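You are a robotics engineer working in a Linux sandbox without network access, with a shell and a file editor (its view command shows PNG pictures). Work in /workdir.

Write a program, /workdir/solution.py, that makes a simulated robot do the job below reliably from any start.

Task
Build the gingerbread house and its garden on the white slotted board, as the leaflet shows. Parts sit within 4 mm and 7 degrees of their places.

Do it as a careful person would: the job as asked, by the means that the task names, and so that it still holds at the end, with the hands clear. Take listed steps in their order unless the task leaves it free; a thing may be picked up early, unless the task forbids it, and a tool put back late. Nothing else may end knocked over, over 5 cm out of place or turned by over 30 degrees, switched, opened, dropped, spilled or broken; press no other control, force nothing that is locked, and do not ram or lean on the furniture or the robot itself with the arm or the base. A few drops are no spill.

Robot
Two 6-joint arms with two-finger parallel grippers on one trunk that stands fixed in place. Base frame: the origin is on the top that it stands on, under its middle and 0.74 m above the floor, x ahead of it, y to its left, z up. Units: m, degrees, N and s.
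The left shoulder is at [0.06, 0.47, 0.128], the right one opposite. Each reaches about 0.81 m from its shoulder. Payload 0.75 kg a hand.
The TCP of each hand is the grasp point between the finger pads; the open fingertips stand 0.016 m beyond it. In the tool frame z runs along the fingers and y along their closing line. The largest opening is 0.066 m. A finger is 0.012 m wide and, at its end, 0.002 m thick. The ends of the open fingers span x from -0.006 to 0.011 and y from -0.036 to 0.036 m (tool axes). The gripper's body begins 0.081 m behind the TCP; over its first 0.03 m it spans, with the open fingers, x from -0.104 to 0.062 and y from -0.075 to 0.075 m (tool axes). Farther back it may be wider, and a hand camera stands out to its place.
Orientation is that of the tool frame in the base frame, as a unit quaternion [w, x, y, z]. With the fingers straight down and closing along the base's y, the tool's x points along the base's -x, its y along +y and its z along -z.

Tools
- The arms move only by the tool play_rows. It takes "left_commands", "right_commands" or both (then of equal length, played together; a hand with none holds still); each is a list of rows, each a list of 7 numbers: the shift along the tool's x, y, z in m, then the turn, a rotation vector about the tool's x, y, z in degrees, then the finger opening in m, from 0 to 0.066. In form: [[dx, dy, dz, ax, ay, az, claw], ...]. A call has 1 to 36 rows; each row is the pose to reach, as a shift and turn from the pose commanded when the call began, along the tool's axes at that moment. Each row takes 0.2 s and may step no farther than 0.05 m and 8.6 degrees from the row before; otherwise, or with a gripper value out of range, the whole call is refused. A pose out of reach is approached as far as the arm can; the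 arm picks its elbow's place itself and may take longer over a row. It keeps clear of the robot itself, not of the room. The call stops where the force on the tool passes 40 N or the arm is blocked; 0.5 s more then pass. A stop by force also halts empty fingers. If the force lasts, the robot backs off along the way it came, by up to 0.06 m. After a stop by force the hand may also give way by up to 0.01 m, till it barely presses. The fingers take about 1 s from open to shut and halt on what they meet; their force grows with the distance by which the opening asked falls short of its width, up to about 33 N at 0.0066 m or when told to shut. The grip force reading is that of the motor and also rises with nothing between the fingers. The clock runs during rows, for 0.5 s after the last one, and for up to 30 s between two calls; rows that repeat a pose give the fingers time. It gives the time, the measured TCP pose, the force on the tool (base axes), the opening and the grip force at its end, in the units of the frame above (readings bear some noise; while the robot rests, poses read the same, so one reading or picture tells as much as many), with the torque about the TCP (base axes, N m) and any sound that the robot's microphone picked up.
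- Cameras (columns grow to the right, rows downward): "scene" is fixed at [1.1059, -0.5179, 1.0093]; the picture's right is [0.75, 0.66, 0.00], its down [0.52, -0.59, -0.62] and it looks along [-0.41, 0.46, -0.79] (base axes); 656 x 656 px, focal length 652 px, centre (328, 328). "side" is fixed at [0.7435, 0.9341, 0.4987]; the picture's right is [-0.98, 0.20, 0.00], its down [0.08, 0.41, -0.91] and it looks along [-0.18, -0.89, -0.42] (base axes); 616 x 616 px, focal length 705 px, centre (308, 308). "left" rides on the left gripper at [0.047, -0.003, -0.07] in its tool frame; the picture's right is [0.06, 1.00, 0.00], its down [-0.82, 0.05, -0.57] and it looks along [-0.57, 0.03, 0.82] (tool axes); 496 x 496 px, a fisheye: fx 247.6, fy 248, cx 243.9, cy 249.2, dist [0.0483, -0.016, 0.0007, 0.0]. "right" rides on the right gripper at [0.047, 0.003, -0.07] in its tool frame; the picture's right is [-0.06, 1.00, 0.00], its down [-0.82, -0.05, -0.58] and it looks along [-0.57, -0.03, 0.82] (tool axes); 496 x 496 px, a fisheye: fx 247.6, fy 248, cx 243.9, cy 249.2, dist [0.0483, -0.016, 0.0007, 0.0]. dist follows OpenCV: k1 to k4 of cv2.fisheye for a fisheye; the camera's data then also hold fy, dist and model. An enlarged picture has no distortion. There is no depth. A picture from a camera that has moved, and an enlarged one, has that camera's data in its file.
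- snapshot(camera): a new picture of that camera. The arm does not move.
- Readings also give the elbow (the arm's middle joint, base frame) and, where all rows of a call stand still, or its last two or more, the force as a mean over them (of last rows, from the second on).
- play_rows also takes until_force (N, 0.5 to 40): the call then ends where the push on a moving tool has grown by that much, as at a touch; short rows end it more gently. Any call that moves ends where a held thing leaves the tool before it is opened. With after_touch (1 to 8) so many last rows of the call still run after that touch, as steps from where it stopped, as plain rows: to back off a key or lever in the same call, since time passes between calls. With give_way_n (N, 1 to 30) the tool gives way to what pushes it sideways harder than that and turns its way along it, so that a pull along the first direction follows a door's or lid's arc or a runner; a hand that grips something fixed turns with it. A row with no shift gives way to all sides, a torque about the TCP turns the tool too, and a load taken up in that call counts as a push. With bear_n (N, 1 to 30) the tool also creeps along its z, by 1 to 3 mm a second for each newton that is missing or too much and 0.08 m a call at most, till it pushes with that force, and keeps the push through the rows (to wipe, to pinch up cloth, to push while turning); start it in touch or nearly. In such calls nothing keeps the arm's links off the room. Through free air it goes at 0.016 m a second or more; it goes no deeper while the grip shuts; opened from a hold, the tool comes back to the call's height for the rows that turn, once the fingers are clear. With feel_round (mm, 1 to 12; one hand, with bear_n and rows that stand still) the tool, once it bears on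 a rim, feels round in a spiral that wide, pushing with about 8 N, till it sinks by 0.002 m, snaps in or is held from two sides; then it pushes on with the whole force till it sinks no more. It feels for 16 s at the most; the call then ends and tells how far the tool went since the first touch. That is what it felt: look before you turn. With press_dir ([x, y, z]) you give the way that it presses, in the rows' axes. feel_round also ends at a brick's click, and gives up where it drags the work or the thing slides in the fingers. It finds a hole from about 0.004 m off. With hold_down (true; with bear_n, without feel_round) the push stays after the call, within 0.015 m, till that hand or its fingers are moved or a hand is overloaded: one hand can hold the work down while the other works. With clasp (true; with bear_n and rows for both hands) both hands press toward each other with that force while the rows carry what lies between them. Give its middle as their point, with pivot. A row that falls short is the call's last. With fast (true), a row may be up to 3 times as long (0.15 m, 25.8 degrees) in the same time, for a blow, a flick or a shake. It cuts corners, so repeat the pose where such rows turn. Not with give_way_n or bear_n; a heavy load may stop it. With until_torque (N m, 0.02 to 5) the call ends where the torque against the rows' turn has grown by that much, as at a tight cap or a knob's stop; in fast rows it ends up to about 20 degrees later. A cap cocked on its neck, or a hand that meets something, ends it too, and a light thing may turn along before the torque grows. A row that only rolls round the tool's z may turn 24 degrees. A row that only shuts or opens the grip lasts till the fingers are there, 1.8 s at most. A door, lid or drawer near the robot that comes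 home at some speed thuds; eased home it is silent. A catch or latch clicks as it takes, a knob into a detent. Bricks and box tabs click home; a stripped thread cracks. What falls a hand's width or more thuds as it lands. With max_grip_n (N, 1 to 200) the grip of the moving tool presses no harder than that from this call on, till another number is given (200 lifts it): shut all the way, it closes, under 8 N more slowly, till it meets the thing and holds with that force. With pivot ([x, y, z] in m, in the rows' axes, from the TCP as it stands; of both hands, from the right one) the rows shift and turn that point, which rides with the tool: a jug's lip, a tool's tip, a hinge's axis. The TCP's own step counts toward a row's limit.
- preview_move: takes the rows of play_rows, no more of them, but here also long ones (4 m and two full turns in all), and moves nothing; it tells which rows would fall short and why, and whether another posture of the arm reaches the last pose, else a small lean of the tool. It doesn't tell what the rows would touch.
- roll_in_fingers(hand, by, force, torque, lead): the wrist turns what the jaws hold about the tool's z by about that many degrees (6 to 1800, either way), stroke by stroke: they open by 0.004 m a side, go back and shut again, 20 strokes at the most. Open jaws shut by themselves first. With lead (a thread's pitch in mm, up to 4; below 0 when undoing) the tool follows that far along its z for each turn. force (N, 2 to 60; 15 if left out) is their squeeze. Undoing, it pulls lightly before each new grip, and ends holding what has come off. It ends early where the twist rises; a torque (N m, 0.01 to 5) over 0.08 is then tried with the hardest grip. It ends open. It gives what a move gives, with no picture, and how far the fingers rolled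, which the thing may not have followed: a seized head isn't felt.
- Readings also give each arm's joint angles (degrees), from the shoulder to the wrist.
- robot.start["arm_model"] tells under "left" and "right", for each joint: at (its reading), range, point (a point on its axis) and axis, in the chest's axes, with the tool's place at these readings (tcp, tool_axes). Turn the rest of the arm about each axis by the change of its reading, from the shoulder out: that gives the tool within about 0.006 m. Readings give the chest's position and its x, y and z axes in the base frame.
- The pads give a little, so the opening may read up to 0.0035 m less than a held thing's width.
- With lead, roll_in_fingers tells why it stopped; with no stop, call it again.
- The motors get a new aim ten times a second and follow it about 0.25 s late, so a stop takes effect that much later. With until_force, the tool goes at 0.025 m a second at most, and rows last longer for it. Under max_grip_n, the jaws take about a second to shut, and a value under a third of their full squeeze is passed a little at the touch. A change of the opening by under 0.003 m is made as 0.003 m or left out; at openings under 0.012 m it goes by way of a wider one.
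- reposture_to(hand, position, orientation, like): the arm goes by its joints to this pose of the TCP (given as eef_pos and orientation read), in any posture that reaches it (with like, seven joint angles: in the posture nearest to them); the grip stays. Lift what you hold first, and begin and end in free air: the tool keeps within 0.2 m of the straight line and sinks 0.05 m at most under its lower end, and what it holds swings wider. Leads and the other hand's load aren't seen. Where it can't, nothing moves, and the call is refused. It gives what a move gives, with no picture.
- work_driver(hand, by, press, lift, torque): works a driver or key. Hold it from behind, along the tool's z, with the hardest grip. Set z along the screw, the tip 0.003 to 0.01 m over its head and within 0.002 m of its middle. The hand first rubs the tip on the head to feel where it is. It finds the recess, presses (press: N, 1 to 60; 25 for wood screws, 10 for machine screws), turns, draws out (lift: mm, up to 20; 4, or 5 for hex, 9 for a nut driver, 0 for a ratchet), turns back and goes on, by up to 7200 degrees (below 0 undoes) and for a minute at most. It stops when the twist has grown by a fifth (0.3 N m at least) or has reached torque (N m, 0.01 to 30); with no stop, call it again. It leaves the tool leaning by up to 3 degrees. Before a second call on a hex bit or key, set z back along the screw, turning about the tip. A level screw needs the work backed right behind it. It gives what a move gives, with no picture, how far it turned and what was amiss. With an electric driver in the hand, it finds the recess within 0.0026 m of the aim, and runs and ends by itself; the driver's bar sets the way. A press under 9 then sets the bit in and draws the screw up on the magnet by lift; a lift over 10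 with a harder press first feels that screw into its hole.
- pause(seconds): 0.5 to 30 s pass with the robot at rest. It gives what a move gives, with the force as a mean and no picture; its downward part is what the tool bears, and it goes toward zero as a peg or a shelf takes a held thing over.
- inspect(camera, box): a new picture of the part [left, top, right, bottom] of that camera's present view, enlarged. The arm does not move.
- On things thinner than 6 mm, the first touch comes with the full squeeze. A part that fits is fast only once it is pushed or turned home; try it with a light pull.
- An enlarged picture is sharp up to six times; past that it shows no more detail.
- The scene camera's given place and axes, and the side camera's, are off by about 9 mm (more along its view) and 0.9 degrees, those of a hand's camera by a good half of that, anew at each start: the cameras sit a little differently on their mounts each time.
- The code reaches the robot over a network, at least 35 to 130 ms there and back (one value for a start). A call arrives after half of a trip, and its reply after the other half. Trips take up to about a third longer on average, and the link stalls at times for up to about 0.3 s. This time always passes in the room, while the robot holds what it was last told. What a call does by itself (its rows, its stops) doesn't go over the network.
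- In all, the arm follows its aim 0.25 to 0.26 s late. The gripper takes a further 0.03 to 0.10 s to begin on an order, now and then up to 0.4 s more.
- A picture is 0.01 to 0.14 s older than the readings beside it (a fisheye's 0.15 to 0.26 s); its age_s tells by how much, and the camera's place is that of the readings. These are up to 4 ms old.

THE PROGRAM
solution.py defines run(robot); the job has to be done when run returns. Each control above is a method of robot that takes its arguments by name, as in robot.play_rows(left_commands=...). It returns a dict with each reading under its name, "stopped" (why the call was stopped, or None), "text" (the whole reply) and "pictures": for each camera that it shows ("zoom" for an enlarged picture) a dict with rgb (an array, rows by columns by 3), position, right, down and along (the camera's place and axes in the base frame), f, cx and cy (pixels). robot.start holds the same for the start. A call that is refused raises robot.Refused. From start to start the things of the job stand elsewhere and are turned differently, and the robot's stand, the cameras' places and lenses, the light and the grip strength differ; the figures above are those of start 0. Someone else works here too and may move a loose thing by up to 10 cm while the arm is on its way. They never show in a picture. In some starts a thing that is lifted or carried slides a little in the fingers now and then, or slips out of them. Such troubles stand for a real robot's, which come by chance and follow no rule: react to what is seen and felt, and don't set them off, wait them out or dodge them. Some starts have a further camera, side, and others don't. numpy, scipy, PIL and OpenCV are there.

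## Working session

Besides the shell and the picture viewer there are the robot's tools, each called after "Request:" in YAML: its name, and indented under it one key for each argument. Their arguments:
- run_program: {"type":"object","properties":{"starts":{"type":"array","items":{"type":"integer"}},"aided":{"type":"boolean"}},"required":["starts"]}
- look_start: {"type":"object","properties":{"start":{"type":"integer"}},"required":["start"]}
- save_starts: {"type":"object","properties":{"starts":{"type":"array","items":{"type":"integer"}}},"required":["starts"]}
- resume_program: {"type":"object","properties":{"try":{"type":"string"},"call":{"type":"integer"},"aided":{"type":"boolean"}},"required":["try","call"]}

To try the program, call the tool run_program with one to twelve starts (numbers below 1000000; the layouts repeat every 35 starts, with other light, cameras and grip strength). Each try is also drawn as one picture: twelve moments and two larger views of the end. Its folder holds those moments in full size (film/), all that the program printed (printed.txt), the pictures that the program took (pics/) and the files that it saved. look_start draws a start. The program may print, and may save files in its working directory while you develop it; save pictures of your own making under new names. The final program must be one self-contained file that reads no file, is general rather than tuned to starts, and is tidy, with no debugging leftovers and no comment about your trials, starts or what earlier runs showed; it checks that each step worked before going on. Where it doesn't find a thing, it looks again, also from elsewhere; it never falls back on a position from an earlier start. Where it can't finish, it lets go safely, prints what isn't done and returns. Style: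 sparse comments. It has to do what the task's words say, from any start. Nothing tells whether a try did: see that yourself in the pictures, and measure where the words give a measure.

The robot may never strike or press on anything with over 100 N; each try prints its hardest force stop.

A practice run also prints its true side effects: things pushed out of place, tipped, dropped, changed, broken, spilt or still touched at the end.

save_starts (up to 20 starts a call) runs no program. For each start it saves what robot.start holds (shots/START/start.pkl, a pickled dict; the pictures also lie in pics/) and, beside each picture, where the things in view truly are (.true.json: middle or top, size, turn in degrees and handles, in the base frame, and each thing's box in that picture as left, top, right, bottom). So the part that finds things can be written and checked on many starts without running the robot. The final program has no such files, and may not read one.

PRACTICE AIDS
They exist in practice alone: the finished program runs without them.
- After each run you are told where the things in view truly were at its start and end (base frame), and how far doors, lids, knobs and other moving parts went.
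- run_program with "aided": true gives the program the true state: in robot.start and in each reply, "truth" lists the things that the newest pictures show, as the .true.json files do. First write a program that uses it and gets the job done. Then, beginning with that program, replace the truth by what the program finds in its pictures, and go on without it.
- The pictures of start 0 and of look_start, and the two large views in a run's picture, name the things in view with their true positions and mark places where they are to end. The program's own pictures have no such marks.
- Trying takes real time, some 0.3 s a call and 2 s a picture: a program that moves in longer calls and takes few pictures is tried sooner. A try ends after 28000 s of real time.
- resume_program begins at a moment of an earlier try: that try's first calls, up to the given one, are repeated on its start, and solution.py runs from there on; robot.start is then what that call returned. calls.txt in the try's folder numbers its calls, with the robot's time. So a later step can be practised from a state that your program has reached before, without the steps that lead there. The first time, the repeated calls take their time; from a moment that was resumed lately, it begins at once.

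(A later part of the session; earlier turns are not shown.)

```bash
cd /workdir; cat src/g_hands.py
```

```text
# ---------------------------------------------------------------- picking and placing

# How far a part sinks into its place from the first touch.
SUNK = {'roof': 6, 'ridge': 26, 'chimney': 13, 'pointed tree': 70}


class Hands(World):
    """Picks things up and fits them."""

    def plan(self, arm, part, goals, extra=0.):
        """The best way to one of these goals: its cost, the tool's pose on the part, the width gripped, and the goal."""
        tools, widths, costs = grasps(part.kind)
        turns = symmetries(part.kind)
        there = Stance(arm, (goals[:, None] @ turns).reshape(-1, 4, 4), tools, widths, self.others(part), SUNK.get(part.kind, 14) + 25)
        there.cost += np.repeat(np.broadcast_to(extra, len(goals)), len(turns))
        cost, g, i, j = choose(costs + self.whim(len(costs)), Stance(arm, part.T @ turns, tools, widths, self.things, 40), there)
        return cost, turns[i] @ tools[g], widths[g], goals[j // len(turns)] @ turns[j % len(turns)] @ inv(turns[i])

    def resting_places(self, arm, part):
        """Poses on free spots of the table in which the part would lie still."""
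        grid = np.array([(x, y * arm.side, 10) for x in range(260, 621, 20) for y in range(0, 521, 20)], float)
        free = np.min([b.distance(grid) for b in self.others(part)], 0)
        merit = np.minimum(free, 90) - .1 * np.abs(norm(grid - arm.base[:3, 3], axis=1) - 440)
        if part.kind in LOLLIPOPS:
            attitudes = [turn(1, rad(81))]
        else:
            attitudes = rests(part.kind)[:3 if part.kind == 'chimney' else 1]
        poses = []
        for _ in range(3):
            spot = grid[merit.argmax()]
            merit[norm(grid - spot, axis=1) < 90] = -np.inf
            for R, yaw in itertools.product(attitudes, range(0, 360, 30)):
                T = at(*spot[:2], 0, yaw) @ R @ shift(*-part.shape.centre)
                poses.append(shift(z=-apply(T, part.shape.corners)[:, 2].min()) @ T)
        poses = np.array(poses)
        return poses[clearance(part.shape, poses, self.others(part), 20, table=False) > 12]

    def detour(self, arm, part, goals):
        """Plans to set the part down where it can be taken better, and adds the cost of going on from there."""
        tools, widths, costs = grasps(part.kind)
        turns, places = symmetries(part.kind), self.resting_places(arm, part)
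        if not len(places) or part.kind in TAB:
            return np.inf,
        there = Stance(arm, (goals[:, None] @ turns).reshape(-1, 4, 4), tools, widths, self.others(part), 40)
        for _ in range(12):
            there.check(np.flatnonzero(np.isfinite(there.cost.min(1))))
        again = Stance(arm, (places[:, None] @ turns).reshape(-1, 4, 4), tools, widths, [], 40)
        again.cost[(places[:, None] @ turns @ tools[:, None, None]).reshape(len(tools), -1, 4, 4)[..., 2, 2] > -.62] = np.inf
        onward = (again.cost + (costs + there.cost.min(1))[:, None]).min(0).reshape(len(places), -1).min(1)
        return self.plan(arm, part, places, onward)

    def fetch(self, arm, part, base, seats):
        """Takes the part so that it can go to one of these seats on the base."""
        if arm.held is not part:
            cost, tool, width, _ = self.plan(arm, part, base.T @ seats)
            if cost > 9:
                detour = self.detour(arm, part, base.T @ seats)
                log('  detour', cost, detour[0])  #D
                if detour[0] + 2 < cost:
                    self.pick(arm, part, *detour[1:3])
                    self.lay(arm, self.table, detour[3][None])
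                    cost, tool, width, _ = self.plan(arm, part, base.T @ seats)
            log('FETCH', part.kind, cost, apply(tool, PAD), 'tilt', np.degrees(np.arccos(-tool[2, 2])))  #D
            if cost == np.inf:
                raise Interrupted('the %s cannot be brought to its place' % part.kind)
            self.pick(arm, part, tool, width)

    def destination(self, arm, base, seats):
        """The seat, with the part turned one way or another, that suits best as the part sits in the hand."""
        part = arm.held
        seats = (seats[:, None] @ symmetries(part.kind)).reshape(-1, 4, 4)
        T = base.T @ seats @ inv(part.rel)
        q = arm.joints(np.stack([T, T @ shift(z=-18), T @ shift(z=-45), shift(z=SUNK.get(part.kind, 14) + 25) @ T], 1))
        cost = strain(q, rad(3)).max(1) + 20 * (np.ptp(q[..., 5], axis=1) > 3) + .4 * norm(q[:, 0] - arm.q, axis=1)
        best = np.argsort(cost)[:min(30, np.isfinite(cost).sum())]
        if len(best):
            free = room(arm, q[best, :3].reshape(-1, 6), self.others(part), gape(arm.width), 9).reshape(-1, 3).min(1)
            cost = cost[best] + np.where(free < -2.5, np.inf, ((9 - free) / 3.5) ** 2)
            if cost.min() < np.inf:
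                return seats[best[cost.argmin()]]
        raise Awkward('the %s sits badly in the hand' % part.kind)

    def pick(self, arm, part, tool, width):
        back = max(0, tool[:3, 2] @ tool[:3, 3] - (part.shape.corners @ tool[:3, 2]).min()) + 30
        back = next(b for b in (back, .7 * back, 25) if b == 25 or np.isfinite(strain(arm.joints(part.T @ tool @ shift(z=-b - 20)))))
        self.travel(arm, arm.joints(part.T @ tool @ shift(z=-back - 20)), gape(width))
        arm.move(part.T @ tool @ shift(z=-back))
        part.doubt(*(1, 1, .3, 1.5, .5, .5) if part.kind in TAB else (2, 2, 2, 3, 3, 3))
        fit = self.observe([self.glance(arm)], part)
        if not fit.sound or fit.share(part) < .3:
            raise Missing(part)
        arm.move(part.T @ tool @ shift(z=-14), part.T @ tool)
        arm.grip(0)
        log('  gripped', arm.width, arm.reply[arm.name + '_grasp_force'], tw(inv(part.T @ tool) @ arm.tool.T))  #D
        if not width - 4.5 < arm.width < width + 4:
            arm.grip(gape(width))
            arm.move(arm.tool.T @ shift(z=-back))
            raise Missing(part)
        error = to_twist(shift(*-PAD) @ inv(arm.tool.T) @ part.T @ tool @ shift(*PAD))
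        part.parent, part.rel = arm.tool, about(PAD, from_twist(error * [1, 0, 1, 0, 1, 0])) @ inv(tool)
        arm.held, part.cov = part, np.zeros((6, 6))
        arm.carry(shift(z=36) @ part.T)

    def hover(self, arm, pose):
        """Brings the held part to a pose and measures there how it sits in the hand; tells if that is as expected."""
        part = arm.held
        above = arm.joints(shift(z=22) @ pose() @ inv(part.rel))
        if apart(part.T, pose())[0] > 45 or apart(part.T, pose())[1] > rad(25):
            self.travel(arm, above if np.isfinite(strain(above)) else raised(arm, arm.joints(pose() @ inv(part.rel)), 22))
        arm.carry(pose())
        part.doubt(*(1.5, .2, 1.5, 3, 5, 3) if part.shape.ball else (2, .2, 2.5, .7, 3, .7), frame=arm.tool.T @ shift(*PAD))
        expected, views = part.rel, [self.glance(arm), self.zoom(part.centre, 170)]
        fit = self.observe(views, part)
        if not fit.sound or fit.share(part) < .3:
            raise Interrupted('the %s is not to be made out in the hand' % part.kind)
        if part.kind == 'chimney':
            self.tell_sides(part, views)
        far, turned = apart(expected, part.rel)
        return far < 7 and turned < rad(9)

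    def release(self, arm, parent):
        part = arm.held
        arm.relax()
        part.attach(parent)
        arm.held = None
        arm.grip(gape(arm.width))
        arm.move(arm.tool.T @ shift(z=-18), arm.tool.T @ shift(z=-45))
        part.doubt(2, 2, 2, 2, 2, 2)
        views = [self.glance(arm)] + [self.zoom(part.centre, 200) for _ in range(part.kind == 'roof')]
        fit = self.observe(views, part)
        if fit.sound and fit.seen.get(part, 0) > 20 and fit.share(part) < .2:
            raise Missing(part)

    def lay(self, arm, base, seats):
        """Sets the held part down on the table or on top of a base."""
        def pose(height):
            return shift(z=height) @ base.T @ seat

        part = arm.held
        for _ in range(3):
            seat = self.destination(arm, base, seats)
            if self.hover(arm, lambda: pose(14)):
                break
        arm.carry(pose(3), pace=5)
        arm.carry(pose(-2), pace=3, touching=True)
        self.release(arm, None)
        self.lodge(part)

    def slot_in(self, arm, base, seat, attempt):
        """Lowers one corner of the tab, slides it across until it drops into the slot, then brings the rest in."""
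        part, half, depth = arm.held, TAB[arm.held.kind], base.shape.high[2] - seat[2, 3]
        lean, wide = min(rad(9), 3.5 / half), min(attempt, 2)

        def pose(inset, aside, height, k=1.):
            corner = shift(end * (half - inset), side * aside, depth + height)
            return base.T @ seat @ corner @ turn(1, end * lean * k) @ shift(-end * half)

        def corner():
            return apply(inv(base.T @ seat) @ part.T, (end * half, 0, 0)) - (end * half, 0, depth)

        ways, outward = [], np.sign(((base.T @ seat)[:3, 3] - arm.base[:3, 3]) @ (base.T @ seat)[:3, :3])
        for end, side in itertools.product((1, -1), repeat=2):
            q = arm.joints(np.array([pose(3, 10, 14), pose(3, 5, -5), pose(3, -5, -5)]) @ inv(part.rel))
            free = room(arm, q[:1], self.others(part), arm.width, 8, part)[0]
            cost = strain(q).max() + ((8 - free) / 3) ** 2 - .2 * end * outward[0] + .1 * side * outward[1]
            ways.append((cost, end, side))
        ways = [way for way in sorted(ways) if way[0] <= min(ways)[0] + 4]
        _, end, side = ways[attempt % len(ways)]
        if not self.hover(arm, lambda: pose(3, 10, 14)):
            return False
        arm.carry(pose(3 + wide, 2.5 + wide, 7), pose(3 + wide, 2.5 + wide, 2.5), pace=5)
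        log('  above', corner(), end, side)  #D
        sweep = [pose(3 + wide, 2.5 + wide, -4), pose(3 + wide, -4 - wide, -5)] + [pose(3, 5 + wide, -7)] * (attempt > 0)
        arm.carry(*sweep, pose(3, 0, -7.5), pose(-3, 0, -10), pace=1.6, touching=True)
        log('  swept', corner(), arm.reply[arm.name + '_wrist_force'])  #D
        if corner()[2] < -4.5:
            aside = corner()[1] * side
            arm.carry(pose(-2, aside, -depth, 0), pose(0, aside, -depth - 7, 0), pace=4, touching=True)
            log('  pressed', corner(), arm.reply[arm.name + '_wrist_force'])  #D
            if corner()[2] < 3.5 - depth:
                return True
        arm.relax()
        arm.carry(shift(z=12 - corner()[2]) @ part.T)
        return False

    def sink_in(self, arm, base, seat, attempt):
        """Lowers the part straight into a place whose chamfers guide it, trying a little aside if it catches."""
        part = arm.held
        sunk = SUNK.get(part.kind, BOARD_TOP - FLOOR) if base.kind == 'board' else 17

        def pose(height, x=0., y=0.):
            return base.T @ seat @ shift(x, y, height)

        def place():
            return (inv(base.T @ seat) @ part.T)[:3, 3]

        if not self.hover(arm, lambda: pose(sunk + (20 if part.shape.ball else 12))):
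            return False
        for tap, aside in enumerate((0, .9, 1.3), 3 * attempt):
            aim = aside * np.array([np.cos(2.4 * tap), np.sin(2.4 * tap)])
            for _ in range(3):
                arm.carry(pose(sunk + 8, *aim), pose(sunk + 3, *aim), pace=4)
                log('  above', aim, place(), tw(inv(base.T @ seat) @ part.T)[3:])  #D
                if norm(place()[:2] - aim) < 1.2:
                    break
            arm.carry(pose(sunk - 6, *aim), pace=2.5, touching=True)
            log('  touched', place(), arm.reply[arm.name + '_wrist_force'])  #D
            if place()[2] < sunk - 3.5:
                x, y, _ = place()
                arm.carry(pose(-4, x / 2, y / 2), pace=5, touching=True)
                log('  pressed', place(), arm.reply[arm.name + '_wrist_force'])  #D
                if 2 < place()[2] < sunk - 6:
                    arm.carry(*[pose(-7, 3 * np.cos(a), 3 * np.sin(a)) for a in np.arange(0, 9, .9)], pose(-7), pace=3, touching=True)
                    log('  wiggled', place(), arm.reply[arm.name + '_wrist_force'])  #D
                if place()[2] < 3:
                    return True
                break
        arm.relax()
        arm.carry(shift(z=sunk + 10 - place()[2]) @ part.T)
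        return False

    def roof_on(self, arm, base, seat, attempt):
        """Lays the roof on the gables a little too high, and slides it down to their lugs."""
        part, uphill, along = arm.held, np.sign(seat[2, 1]), 0.

        def pose(up, height):
            return base.T @ seat @ shift(along, uphill * up, height)

        if not self.hover(arm, lambda: pose(5, 20)):
            return False
        for _ in range(3):
            arm.carry(pose(3.5, 9), pose(3.5, 4), pace=5)
            log('  above', tw(inv(base.T @ seat) @ part.T), uphill)  #D
            arm.carry(pose(3.5, -1.5), pose(-1.5, -2), pace=2, touching=True)
            log('  laid', tw(inv(base.T @ seat) @ part.T), arm.reply[arm.name + '_wrist_force'])  #D
            off = (inv(base.T @ seat) @ part.T)[:3, 3]
            if abs(off[0]) < 1.3 + .2 * attempt and norm(off) < 4.5:
                return True
            along -= .6 * off[0]
            arm.carry(part.T @ shift(0, uphill * 3, 6), pace=5)
        return False

    def fit_in(self, arm, base, seats):
        """Puts the held part into one of these seats, lets go, and returns that seat."""
        part = arm.held
        slotted = part.kind in TAB and (part.kind not in SUNK or base.kind != 'board')
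        way = self.slot_in if slotted else self.roof_on if part.kind == 'roof' else self.sink_in
        for attempt in range(6):
            seat = self.destination(arm, base, seats)
            if way(arm, base, seat, attempt):
                self.release(arm, base)
                log('RESULT', part.kind, tw(inv(seat) @ part.rel), attempt)  #D
                return seat
        raise Awkward('the %s does not go in' % part.kind)
```

```bash
cd /workdir; cat src/h_push.py src/i_job.py
```

```text
# ---------------------------------------------------------------- sliding the board and the racks

def slid(base, contacts, strokes, steps=10):
    """The poses that a base goes through while each of these points on it is pushed along its stroke."""
    reach = .55 * np.sqrt(4 * np.prod(base.shape.high[:2]))
    centre, yaw, poses = np.tile(base.T[:2, 3], (len(contacts), 1)), np.full(len(contacts), yaw_of(base.T)), []
    for k in range(steps):
        r, d = contacts + strokes * (k + .5) / steps - centre - strokes / steps / 2, strokes / steps
        v = (reach ** 2 * d + r * np.sum(r * d, 1)[:, None]) / (reach ** 2 + np.sum(r * r, 1))[:, None]
        centre, yaw = centre + v, yaw + (r[:, 0] * v[:, 1] - r[:, 1] * v[:, 0]) / reach ** 2
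        poses.append(turn(2, yaw))
        poses[-1][:, :2, 3] = centre
    return np.stack(poses, 1)


def miss(poses, goal):
    turned = wrap(np.arctan2(poses[..., 1, 0], poses[..., 0, 0]) - yaw_of(goal))
    return np.hypot(norm(poses[..., :2, 3] - goal[:2, 3], axis=-1), 150 * turned)


@functools.lru_cache(None)
def nudges(top):
    """Poses of the shut hand that touch a side face of this height, which stands at x = 0 facing -x, and their costs."""
    tips = np.vstack([finger.edges[:, :3] for finger in FINGERS])
    tools, costs = [], []
    for forward, aside, roll in itertools.product((-15, 0, 15, 30, 45), (-35, -18, 0, 18, 35), (0, 90, 180, 270)):
        T = turn(0, rad(aside)) @ turn(1, rad(-forward)) @ turn(2, rad(roll)) @ DOWN
        T = shift(z=top / 2 - 1 - apply(T, tips)[:, 2].min()) @ T
        low = apply(T, tips)
        tools.append(shift(-low[low[:, 2] < top, 0].max(), -apply(T, PAD)[1]) @ T)
        costs.append(((forward - 15) / 30) ** 2 + (aside / 30) ** 2)
    return np.array(tools), np.array(costs)


class Pusher(Hands):
    """Slides the bases over the table with a fingertip."""

    def strokes(self, base, goal):
        """Straight pushes that bring the base near the goal, best first: cost, contact frame on the base, stroke."""
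        half, rows = base.shape.high, []
        far = norm(goal[:2, 3] - base.T[:2, 3])
        for k, along, slant, length in itertools.product(range(4), np.linspace(-.7, .7, 15), range(-27, 28, 3), (.85, 1, 1.15)):
            frame = turn(2, k * np.pi / 2) @ shift(-half[k % 2], along * half[1 - k % 2])
            stroke = (base.T @ frame @ turn(2, rad(slant)))[:2, 0] * max(far, 15) * length
            if stroke @ (goal[:2, 3] - base.T[:2, 3]) > 0:
                rows.append((abs(slant) / 10, frame, stroke))
        costs, frames, strokes = map(np.array, zip(*rows))
        poses = slid(base, (base.T @ frames)[:, :2, 3], strokes)
        costs = costs + miss(poses[:, -1], goal)
        fixed, chosen = self.named('leaflet', *[k for k in BASES if k != base.kind]), []

        def gap(T):
            return min(clearance(base.shape, T, fixed, 8, table=False))

        need = min(gap(base.T[None]) - 3, 4)
        for i in np.argsort(costs)[:600]:
            if costs[i] < miss(base.T, goal) - 3 and all(norm(frames[i, :2, 3] - c[1][:2, 3]) > 5 for c in chosen) and gap(poses[i]) > need:
                chosen.append((costs[i], frames[i], strokes[i]))
                if len(chosen) == 9:
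                    break
        return chosen

    def plan_push(self, base, goal):
        tools, costs = nudges(base.shape.high[2])
        riders = self.riders(base)
        bases = [b for b in self.named(*BASES) if b is not base]
        best = (np.inf,)
        for cost, frame, stroke in self.strokes(base, goal):
            for arm in self.arms.values():
                T = base.T @ frame @ shift(-2) @ tools
                ways = [T @ shift(z=-55)] + [shift(*stroke * k) @ T for k in (0, .35, .7, 1)] + [shift(*stroke, 45) @ T]
                q = arm.joints(np.stack(ways, 1))
                total = cost / 5 + costs + self.whim(len(costs)) + strain(q).max(1) + 20 * (np.ptp(q[..., 5], axis=1) > 3)
                order = np.argsort(total)[:40]
                order = order[total[order] < best[0]]
                if not len(order):
                    continue
                near = room(arm, q[order, :2].reshape(-1, 6), [b for b in riders if b is not base], 0, 12, table=False).reshape(-1, 2).min(1)
                rest = room(arm, q[order].reshape(-1, 6), self.others(*riders, *bases), 0, 12, table=False).reshape(-1, 6).min(1)
                squeeze = room(arm, q[order, :2].reshape(-1, 6), bases, 0, 12, table=False).reshape(-1, 2).min(1)
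                free = np.minimum(near, rest)
                total = total[order] + np.where((free < 3) | (squeeze < -2.5), np.inf, ((12 - free) / 5) ** 2 + ((12 - squeeze) / 5) ** 2)
                if total.min() < best[0]:
                    i = total.argmin()
                    best = total[i], arm, frame, tools[order[i]], stroke, max(1 + squeeze[i] / 2, 2)
        return best

    def push(self, base, arm, frame, tool, stroke, standoff):
        for other in self.arms.values():
            if other is not arm:
                self.withdraw(other)

        def start(gap):
            return base.T @ frame @ shift(-gap) @ tool

        self.travel(arm, arm.joints(start(standoff) @ shift(z=-55)), 0)
        for gap in standoff + np.array([0, 4, -2]):
            arm.move(start(gap) @ shift(z=-35))
            if not self.observe([self.glance(arm)]).sound:
                raise Interrupted('the %s is not to be seen' % base.kind)
            T = start(gap)
            arm.move(T @ shift(z=-20), T @ shift(z=-15), pace=7)
            arm.move(T, pace=5, touching=True)
            log('  at edge', gap, arm.tool.T[:3, 3] - T[:3, 3], arm.reply[arm.name + '_wrist_force'])  #D
            if apply(arm.tool.T, PAD)[2] < apply(T, PAD)[2] + 4:
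                break
        else:
            arm.move(T @ shift(z=-35))
            raise Interrupted('the fingertip does not get down beside the %s' % base.kind)
        T, way = start(0), np.r_[unit(stroke), 0]
        try:
            arm.move(T, pace=4, touching=True, force=4 * way)
            arm.move(shift(*stroke) @ T, pace=9, touching=True, force=8 * way)
            log('  pushed', stroke, arm.tool.T[:3, 3] - T[:3, 3], arm.reply[arm.name + '_wrist_force'])  #D
        finally:
            gone = (apply(arm.tool.T, PAD) - apply(T, PAD))[:2]
            base.T = slid(base, (base.T @ frame)[None, :2, 3], gone[None])[0, -1]
            base.doubt(5, 5, 0, 0, 0, 2.5)
            arm.relax()
            T = shift(*-4 * way) @ arm.tool.T
            arm.move(T, shift(z=20) @ T, shift(z=45) @ T @ shift(z=-10))
            for _ in range(2):
                fit = self.observe([self.glance(arm), self.overview()], base)
                if fit.sound and fit.share(*self.riders(base)) > .55:
                    break
                base.doubt(20, 20, 0, 0, 0, 8)

    def in_the_way(self, base, goal):
        """The loose parts that the base would run into, and those that may stir when it moves."""
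        way = np.array([blend(base.T, goal, k) for k in np.linspace(0, 1, 16)])
        ahead, unsteady = [], []
        for part in self.things:
            if part.parent is None and part.kind not in BASES + ('leaflet',):
                free = clearance(base.shape, way, [part], 30, table=False)
                if free.min() < min(14, free[0] - 4):
                    ahead.append(part)
                elif free.min() < 4:
                    unsteady.append(part)
            elif part.parent is base and part.kind in LOLLIPOPS and part.T[2, 2] < .9:
                unsteady.append(part)
        return ahead, unsteady

    def stow(self, part):
        """Puts a part on its rack, where it rides along and can be taken anew."""
        garden = [kind for kind, _ in STEPS].index(part.kind) in GARDEN
        rack = self.named('garden rack' if garden else 'house rack')[0]
        arm = next((a for a in self.arms.values() if a.held is part), self.arms['left' if garden else 'right'])
        self.withdraw(self.arms['right' if arm.side > 0 else 'left'])
        if part.kind in TAB or part.kind in LOLLIPOPS:
            put, seats = self.fit_in, np.array(self.seats(rack, part.kind))
        else:
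            seats = np.array([at(x, y, RACK_TOP, a) for x in range(25, 126, 20) for y in range(-110, 111, 20) for a in range(0, 180, 30)])
            free = clearance(part.shape, rack.T @ seats, self.others(part, rack), 25, table=False)
            overhang = (np.abs(apply(seats, part.shape.corners)[..., :2]) - rack.shape.high[:2]).max((1, 2))
            merit = np.where(free > 4, free - np.maximum(overhang, 0), -np.inf)
            put, seats = self.lay, seats[np.argsort(-merit)[:min(40, np.isfinite(merit).sum())]]
        if not len(seats):
            raise Interrupted('there is no room for the %s on its rack' % part.kind)
        self.fetch(arm, part, rack, seats)
        put(arm, rack, seats)

    def slide(self, base, goal, within):
        """Clears the way and pushes the base to the goal."""
        for _ in range(7):
            if miss(base.T, goal) < within:
                return
            far = norm(goal[:2, 3] - base.T[:2, 3])
            ahead, unsteady = self.in_the_way(base, goal)
            for part in dict.fromkeys([arm.held for arm in self.arms.values() if arm.held] + ahead):
                self.stow(part)
            for count in range(int(far / 220) + 1, int(far / 60) + 2):
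                cost, *push = self.plan_push(base, blend(base.T, goal, 1 / count))
                if cost < 12:
                    break
            log('PUSH', base.kind, tw(base.T), 'to', tw(goal), cost, push and (push[0].name, push[1][:2, 3], tw(push[2] @ DOWN)[3:], push[3]))  #D
            if cost == np.inf:
                return
            self.push(base, *push)
            for part in unsteady:
                self.lose(part)
            self.hunt()


# ---------------------------------------------------------------- the job

class Job(Pusher):
    """Goes through the leaflet's steps. Neither arm reaches the whole board, so the board is slid to each in turn."""

    def __init__(self, robot):
        super().__init__(robot)
        self.built, self.home = {}, {}

    def persist(self, action, *args):
        """Carries an action out; after a trouble it takes stock and tries again."""
        trouble = None
        for self.setbacks in range(7):
            try:
                if trouble:
                    self.recover(trouble)
                return action(*args)
            except Interrupted as error:
                trouble = error
                troubled(self, action, trouble)  #D
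        raise Failed(trouble)

    def recover(self, trouble):
        if isinstance(trouble, Missing):
            self.lose(trouble.args[0])
        for arm in self.arms.values():
            if arm.held:
                arm.grip(0)
                if arm.width < 3:
                    self.lose(arm.held)
                    arm.held = None
            self.withdraw(arm)
        self.take_stock()
        for arm in self.arms.values():
            if arm.held and isinstance(trouble, Awkward):
                try:
                    self.stow(arm.held)
                except Awkward:
                    if arm.held.kind not in TAB:
                        self.lay(arm, self.table, self.resting_places(arm, arm.held))

    def take_stock(self):
        """Finds what has moved, and strikes off the steps whose parts turn up away from their places."""
        self.audit()
        self.hunt()
        board = self.named('board')[0]
        for i, part in list(self.built.items()):
            far, turned = astray(part, board.T @ STEPS[i][1])
            if part in self.things and (far > 7 or turned > rad(15)):
                log('UNBUILT', part.kind, far, np.degrees(turned))  #D
                del self.built[i]
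                continue
            if part in self.lost:
                self.regain(part)
            part.parent, part.rel = board, STEPS[i][1]

    def bench(self, arm, steps):
        """The nearest place for the board at which this arm can do these steps."""
        board, leaflet = self.named('board')[0], self.named('leaflet')
        x0, y0 = board.T[:2, 3]
        best = (np.inf, None)
        for y in arm.side * np.arange(110, 251, 20):
            xs = np.arange(max(425, x0 - .45 * abs(y - y0)), 560, 5)
            for x in xs:
                T = shift(x, y) @ turn(2, self.home[board][1])
                way = np.array([blend(board.T, T, k) for k in np.linspace(.3, 1, 8)])
                if clearance(board.shape, way, leaflet, 20, table=False).min() > 12:
                    break
            things, worst = [Body('board', T)] + leaflet + [Body(k, T @ S) for k, S in STEPS], 0
            for i in steps:
                kind, S = STEPS[i]
                tools, widths, costs = grasps(kind)
                easy = costs < (.45 if kind in LOLLIPOPS else 4)
                stance = Stance(arm, T @ S @ symmetries(kind), tools[easy], widths[easy], things[:i + 1 + len(leaflet)], SUNK.get(kind, 14) + 25)
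                worst = max(worst, choose(costs[easy], stance)[0])
                if worst == np.inf:
                    break
            best = min(best, (min(worst, 99) - abs(y) / 1000, T), key=lambda b: b[0])
            if worst < 4.2:
                break
        log('bench', arm.name, best[0], tw(best[1]))  #D
        return best[1]

    def make_room(self, arm, rack, bench):
        """Slides the rack outwards until the board has room at its bench."""
        board = self.named('board')[0]
        edge = (apply(bench, board.shape.corners)[:, 1] * arm.side).max()
        dy = arm.side * max(edge + 28 + rack.shape.high[1] - arm.side * rack.T[1, 3], 0)
        x = np.clip(465, rack.T[0, 3] - .4 * abs(dy), rack.T[0, 3] + .2 * abs(dy))
        self.persist(self.slide, rack, at(x, rack.T[1, 3] + dy, 0, np.degrees(yaw_of(rack.T)) * .3), 22)

    def step(self, arm, i):
        board, (kind, seat) = self.named('board')[0], STEPS[i]
        self.withdraw(self.arms['left' if arm.side < 0 else 'right'])
        if arm.held and arm.held.kind != kind:
            self.stow(arm.held)
        parts = [p for p in self.named(kind) if p not in self.built.values()]
        if not parts:
            raise Interrupted('no %s is to be found' % kind)
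        goals = (board.T @ seat)[None]
        part = arm.held or min(parts, key=lambda p: (p.parent is not board, parts[1:] and self.plan(arm, p, goals)[0]))
        if kind in LOLLIPOPS and not arm.held and part.T[2, 2] < .9 and self.plan(arm, part, goals)[0] > 5:
            self.stow(part)
        self.fetch(arm, part, board, seat[None])
        seat = self.fit_in(arm, board, seat[None])
        far, turned = astray(part, board.T @ seat)
        if far > (3 if kind == 'roof' else 8) or turned > rad(6 if kind == 'roof' else 15):
            raise Interrupted('the %s is not in its place' % kind)
        part.rel, self.built[i] = seat, part
        checkpoint(self, 'step%d' % i)  #D

    def build(self, arm, steps):
        for _ in range(3):
            for i in steps:
                if i not in self.built:
                    self.persist(self.step, arm, i)
            self.persist(self.withdraw, arm)
            self.persist(self.take_stock)
            if all(i in self.built for i in steps):
                return
        raise Failed('parts do not stay in their places')

    def work(self):
        right, left = self.arms['right'], self.arms['left']
        if not self.things:
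            self.survey()
            self.home = {b: (b.T, yaw_of(b.T)) for b in self.named(*BASES)}
            checkpoint(self, 'survey')  #D
        board, house, garden = [self.named(k)[0] for k in BASES]
        if 0 not in self.built:
            self.benches = {right: self.bench(right, BUILDING), left: self.bench(left, GARDEN)}
            self.make_room(left, garden, self.benches[left])
            self.make_room(right, house, self.benches[right])
            self.persist(self.slide, board, self.benches[right], 15)
            checkpoint(self, 'house')  #D
        if 9 not in self.built:
            self.build(right, BUILDING)
            self.persist(self.slide, board, self.benches[left], 15)
            checkpoint(self, 'garden')  #D
        self.build(left, GARDEN)
        checkpoint(self, 'built')  #D
        for base in (board, house, garden):
            self.persist(self.slide, base, self.home[base][0], 25)
        for arm in self.arms.values():
            self.persist(self.withdraw, arm)
        log('DONE', [round(float(miss(b.T, self.home[b][0]))) for b in self.home])  #D
```

```bash
cd /workdir; cat src/z_debug.txt x3.py t23.py
```

```text
import pickle, time as _time, traceback, sys
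np.set_printoptions(precision=2, suppress=True, linewidth=250)
_LOG = {'f': None, 'n': 0, 't0': _time.time(), 'robot': None, 'save': True}


def tw(T):
    v = to_twist(T)
    return np.r_[v[:3], np.degrees(v[3:])].round(1)


def log(*a, level=1):
    if _LOG['f'] is None:
        _LOG['f'] = open('log.txt', 'w', buffering=1)
    print('%4d' % (_time.time() - _LOG['t0']), '#' * (level - 1), *['%.2f' % x if isinstance(x, float) else x for x in a], file=_LOG['f'])


def draw(view, bodies, blockers=None, k=2, crop=None, col=(255, 0, 255), im=None, sp=3):
    if im is None:
        im = cv2.resize(view.rgb[..., ::-1].astype(np.uint8), None, fx=k, fy=k, interpolation=cv2.INTER_CUBIC)
    for b in bodies:
        r = view.edges(b, bodies if blockers is None else blockers, sp / k * 2)
        for u, o in zip(view.project(apply(b.T, r[:, :3])), r[:, 10]):
            cv2.circle(im, tuple(np.round(((u + .5) * k - .5) * 16).astype(int)), 14, col if o else (255, 255, 0), -1, cv2.LINE_AA, 4)
    if crop is not None:
        im = im[crop[1] * k:crop[3] * k, crop[0] * k:crop[2] * k]
    return im


def record(world, views, fit=None):
    """Saves the state of the world with these views."""
    if not _LOG['save']:
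        return
    _LOG['n'] += 1
    arms = {n: (a.tool.T, a.width, a.q, a.error.copy()) for n, a in world.arms.items()}
    V = [dict(jpg=cv2.imencode('.png', v.rgb[..., ::-1].astype(np.uint8))[1], f=v.f, c=v.c, dist=v.dist, T=v.camera.T, shade=[(b.T, (FINGERS + PALM + LINKS).index(b.shape), b.margin) for b in v.shade]) for v in views]
    pickle.dump(dict(views=V, things=[(b.kind, b.T) for b in world.things], parents=[world.things.index(b.parent) if b.parent in world.things else -1 for b in world.things], arms=arms), open('rec%03d.pkl' % _LOG['n'], 'wb'))
    return _LOG['n']


class Counter:
    """Counts the calls, as calls.txt does."""

    def __init__(self, robot, n=0):
        self.robot, self.start, self.Refused, self.n = robot, robot.start, robot.Refused, n

    def __getattr__(self, name):
        def call(**k):
            self.n += 1
            return getattr(self.robot, name)(**k)
        return call


class _P(pickle.Pickler):
    def persistent_id(self, o):
        if isinstance(o, Counter): return ('robot', 0)
        if isinstance(o, Shape): return ('shape', (list(SHAPES.values()) + FINGERS + PALM + LINKS).index(o))
        if isinstance(o, type) and o.__name__ in ('Body', 'Arm', 'View'): return ('class', o.__name__)


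def checkpoint(job, name):
    if not _LOG['save']:
        return
    log('CHECKPOINT', name, 'call', job.robot.n, 'cpu %d' % _time.process_time(), 'robot t', max(a.reply.get('t', 0) for a in job.arms.values()))
    job.whole.maps = {}
    state = dict(job.__dict__); whole = state.pop('whole')
    state['lens'] = dict(f=whole.f[0], cx=whole.c[0] + .5, cy=whole.c[1] + .5, size=whole.size)
    replies = {a: a.reply for a in job.arms.values()}
    for a in replies: a.reply = {k: v for k, v in a.reply.items() if k != 'pictures'}
    _P(open('cp_%s.pkl' % name, 'wb')).dump((job.robot.n, state))


class Abort(Exception):
    pass


def troubled(job, action, trouble):
    log('TROUBLE', action.__name__, repr(trouble)[:300], getattr(trouble.args[0], 'kind', ''), 'call', job.robot.n, 'at', [f.name for f in traceback.extract_tb(trouble.__traceback__)][1:])
    checkpoint(job, 'trouble%d' % job.robot.n)
    _LOG['troubles'] = _LOG.get('troubles', 0) + 1
    if _LOG['troubles'] >= _LOG.get('limit', 99) or job.setbacks >= _LOG.get('row', 99) or _time.time() - _LOG['t0'] > _LOG.get('budget', 1e9):
        raise Abort()


def restore(robot, path):
    class U(pickle.Unpickler):
        def persistent_load(self, i):
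            return robot if i[0] == 'robot' else globals()[i[1]] if i[0] == 'class' else (list(SHAPES.values()) + FINGERS + PALM + LINKS)[i[1]]
    robot.n, state = U(open(path, 'rb')).load()
    job = Job.__new__(Job); lens = state.pop('lens'); job.__dict__.update(state)
    job.whole = View(dict(rgb=np.zeros((*lens['size'][::-1], 3)), **lens), job.scene)
    return job
RESUME = None
_LOG.update(limit=5, row=2, budget=2700)


def run(robot):
    try:
        robot = Counter(robot)
        job = restore(robot, RESUME) if RESUME else Job(robot)
        job.work()
    except Exception:
        log(traceback.format_exc()); print(traceback.format_exc()[-200:])
from dev import *
import re
def pairs():
    for d in sorted(glob.glob('runs/01[0-9]_*')):
        for h in ('right','left'):
            fs=[f for f in sorted(glob.glob(d+'/pics/*_%s.png'%h)) if '/000_' not in f][:2]
            if len(fs)==2 and int(fs[1].split('/')[-1][:3])-int(fs[0].split('/')[-1][:3])<=3 and int(fs[0].split('/')[-1][:3])<20: yield d,h,fs
nom={h:inv(rpose(_s,h))@camera_pose(_s['pictures'][h]) for h in ('left','right')} if 0 else None
s0=start(0); nom={h:inv(rpose(s0,h))@camera_pose(s0['pictures'][h]) for h in ('left','right')}
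ims=[]; seen=set(); R=[]
for d,h,fs in pairs():
    key=(d.split('start')[1],h)
    if key in seen: continue
    seen.add(key)
    cam=Body('camera',nom[h]); cam.doubt(4.5,4.5,4.5,.4,.4,.4)
    V=[View(load(f),cam) for f in fs]; out=[]; t=time.time(); FF=[]
    for v,o,w in ((V[1],V[0],14.5),(V[0],V[1],66.)):
        F=[Body('finger',shift(y=s*w/2),None,f) for s,f in zip((1,-1),FINGERS)]; FF.append((v,F))
        v.maps={(DARK,0):np.clip((o.tone-v.tone).mean(2)/8-.5,0,1)}
        fit=Fit([v],F,{cam:cam.cov,**{f:spread(0,.4,0,0,0,0) for f in F}},F).search().refine()
        cam.cov=fit.covariance(cam)+spread(1.5,1.5,1.5,.1,.1,.1)*(w<20)
        out+=['%.2f'%fit.share(*F),cam.rel[:3,3].round(1),np.round([f.rel[1,3] for f in F],1)]
    print(key,*out,'%.1f'%(time.time()-t)); R.append(cam.rel[:3,3]-nom[h][:3,3])
    for v,F in FF: 
        ims.append(draw(v,F,k=1,crop=(90,160,400,330),sp=5)); cv2.putText(ims[-1],'%s%s'%(key[0],h[0]),(4,20),0,.6,(0,255,255),2)
print(np.mean(R,0),np.std(R,0))
ims+=[ims[0]*0]*(-len(ims)%6)
cv2.imwrite('v/a.png',np.vstack([np.hstack(ims[i:i+6]) for i in range(0,len(ims),6)]))
```

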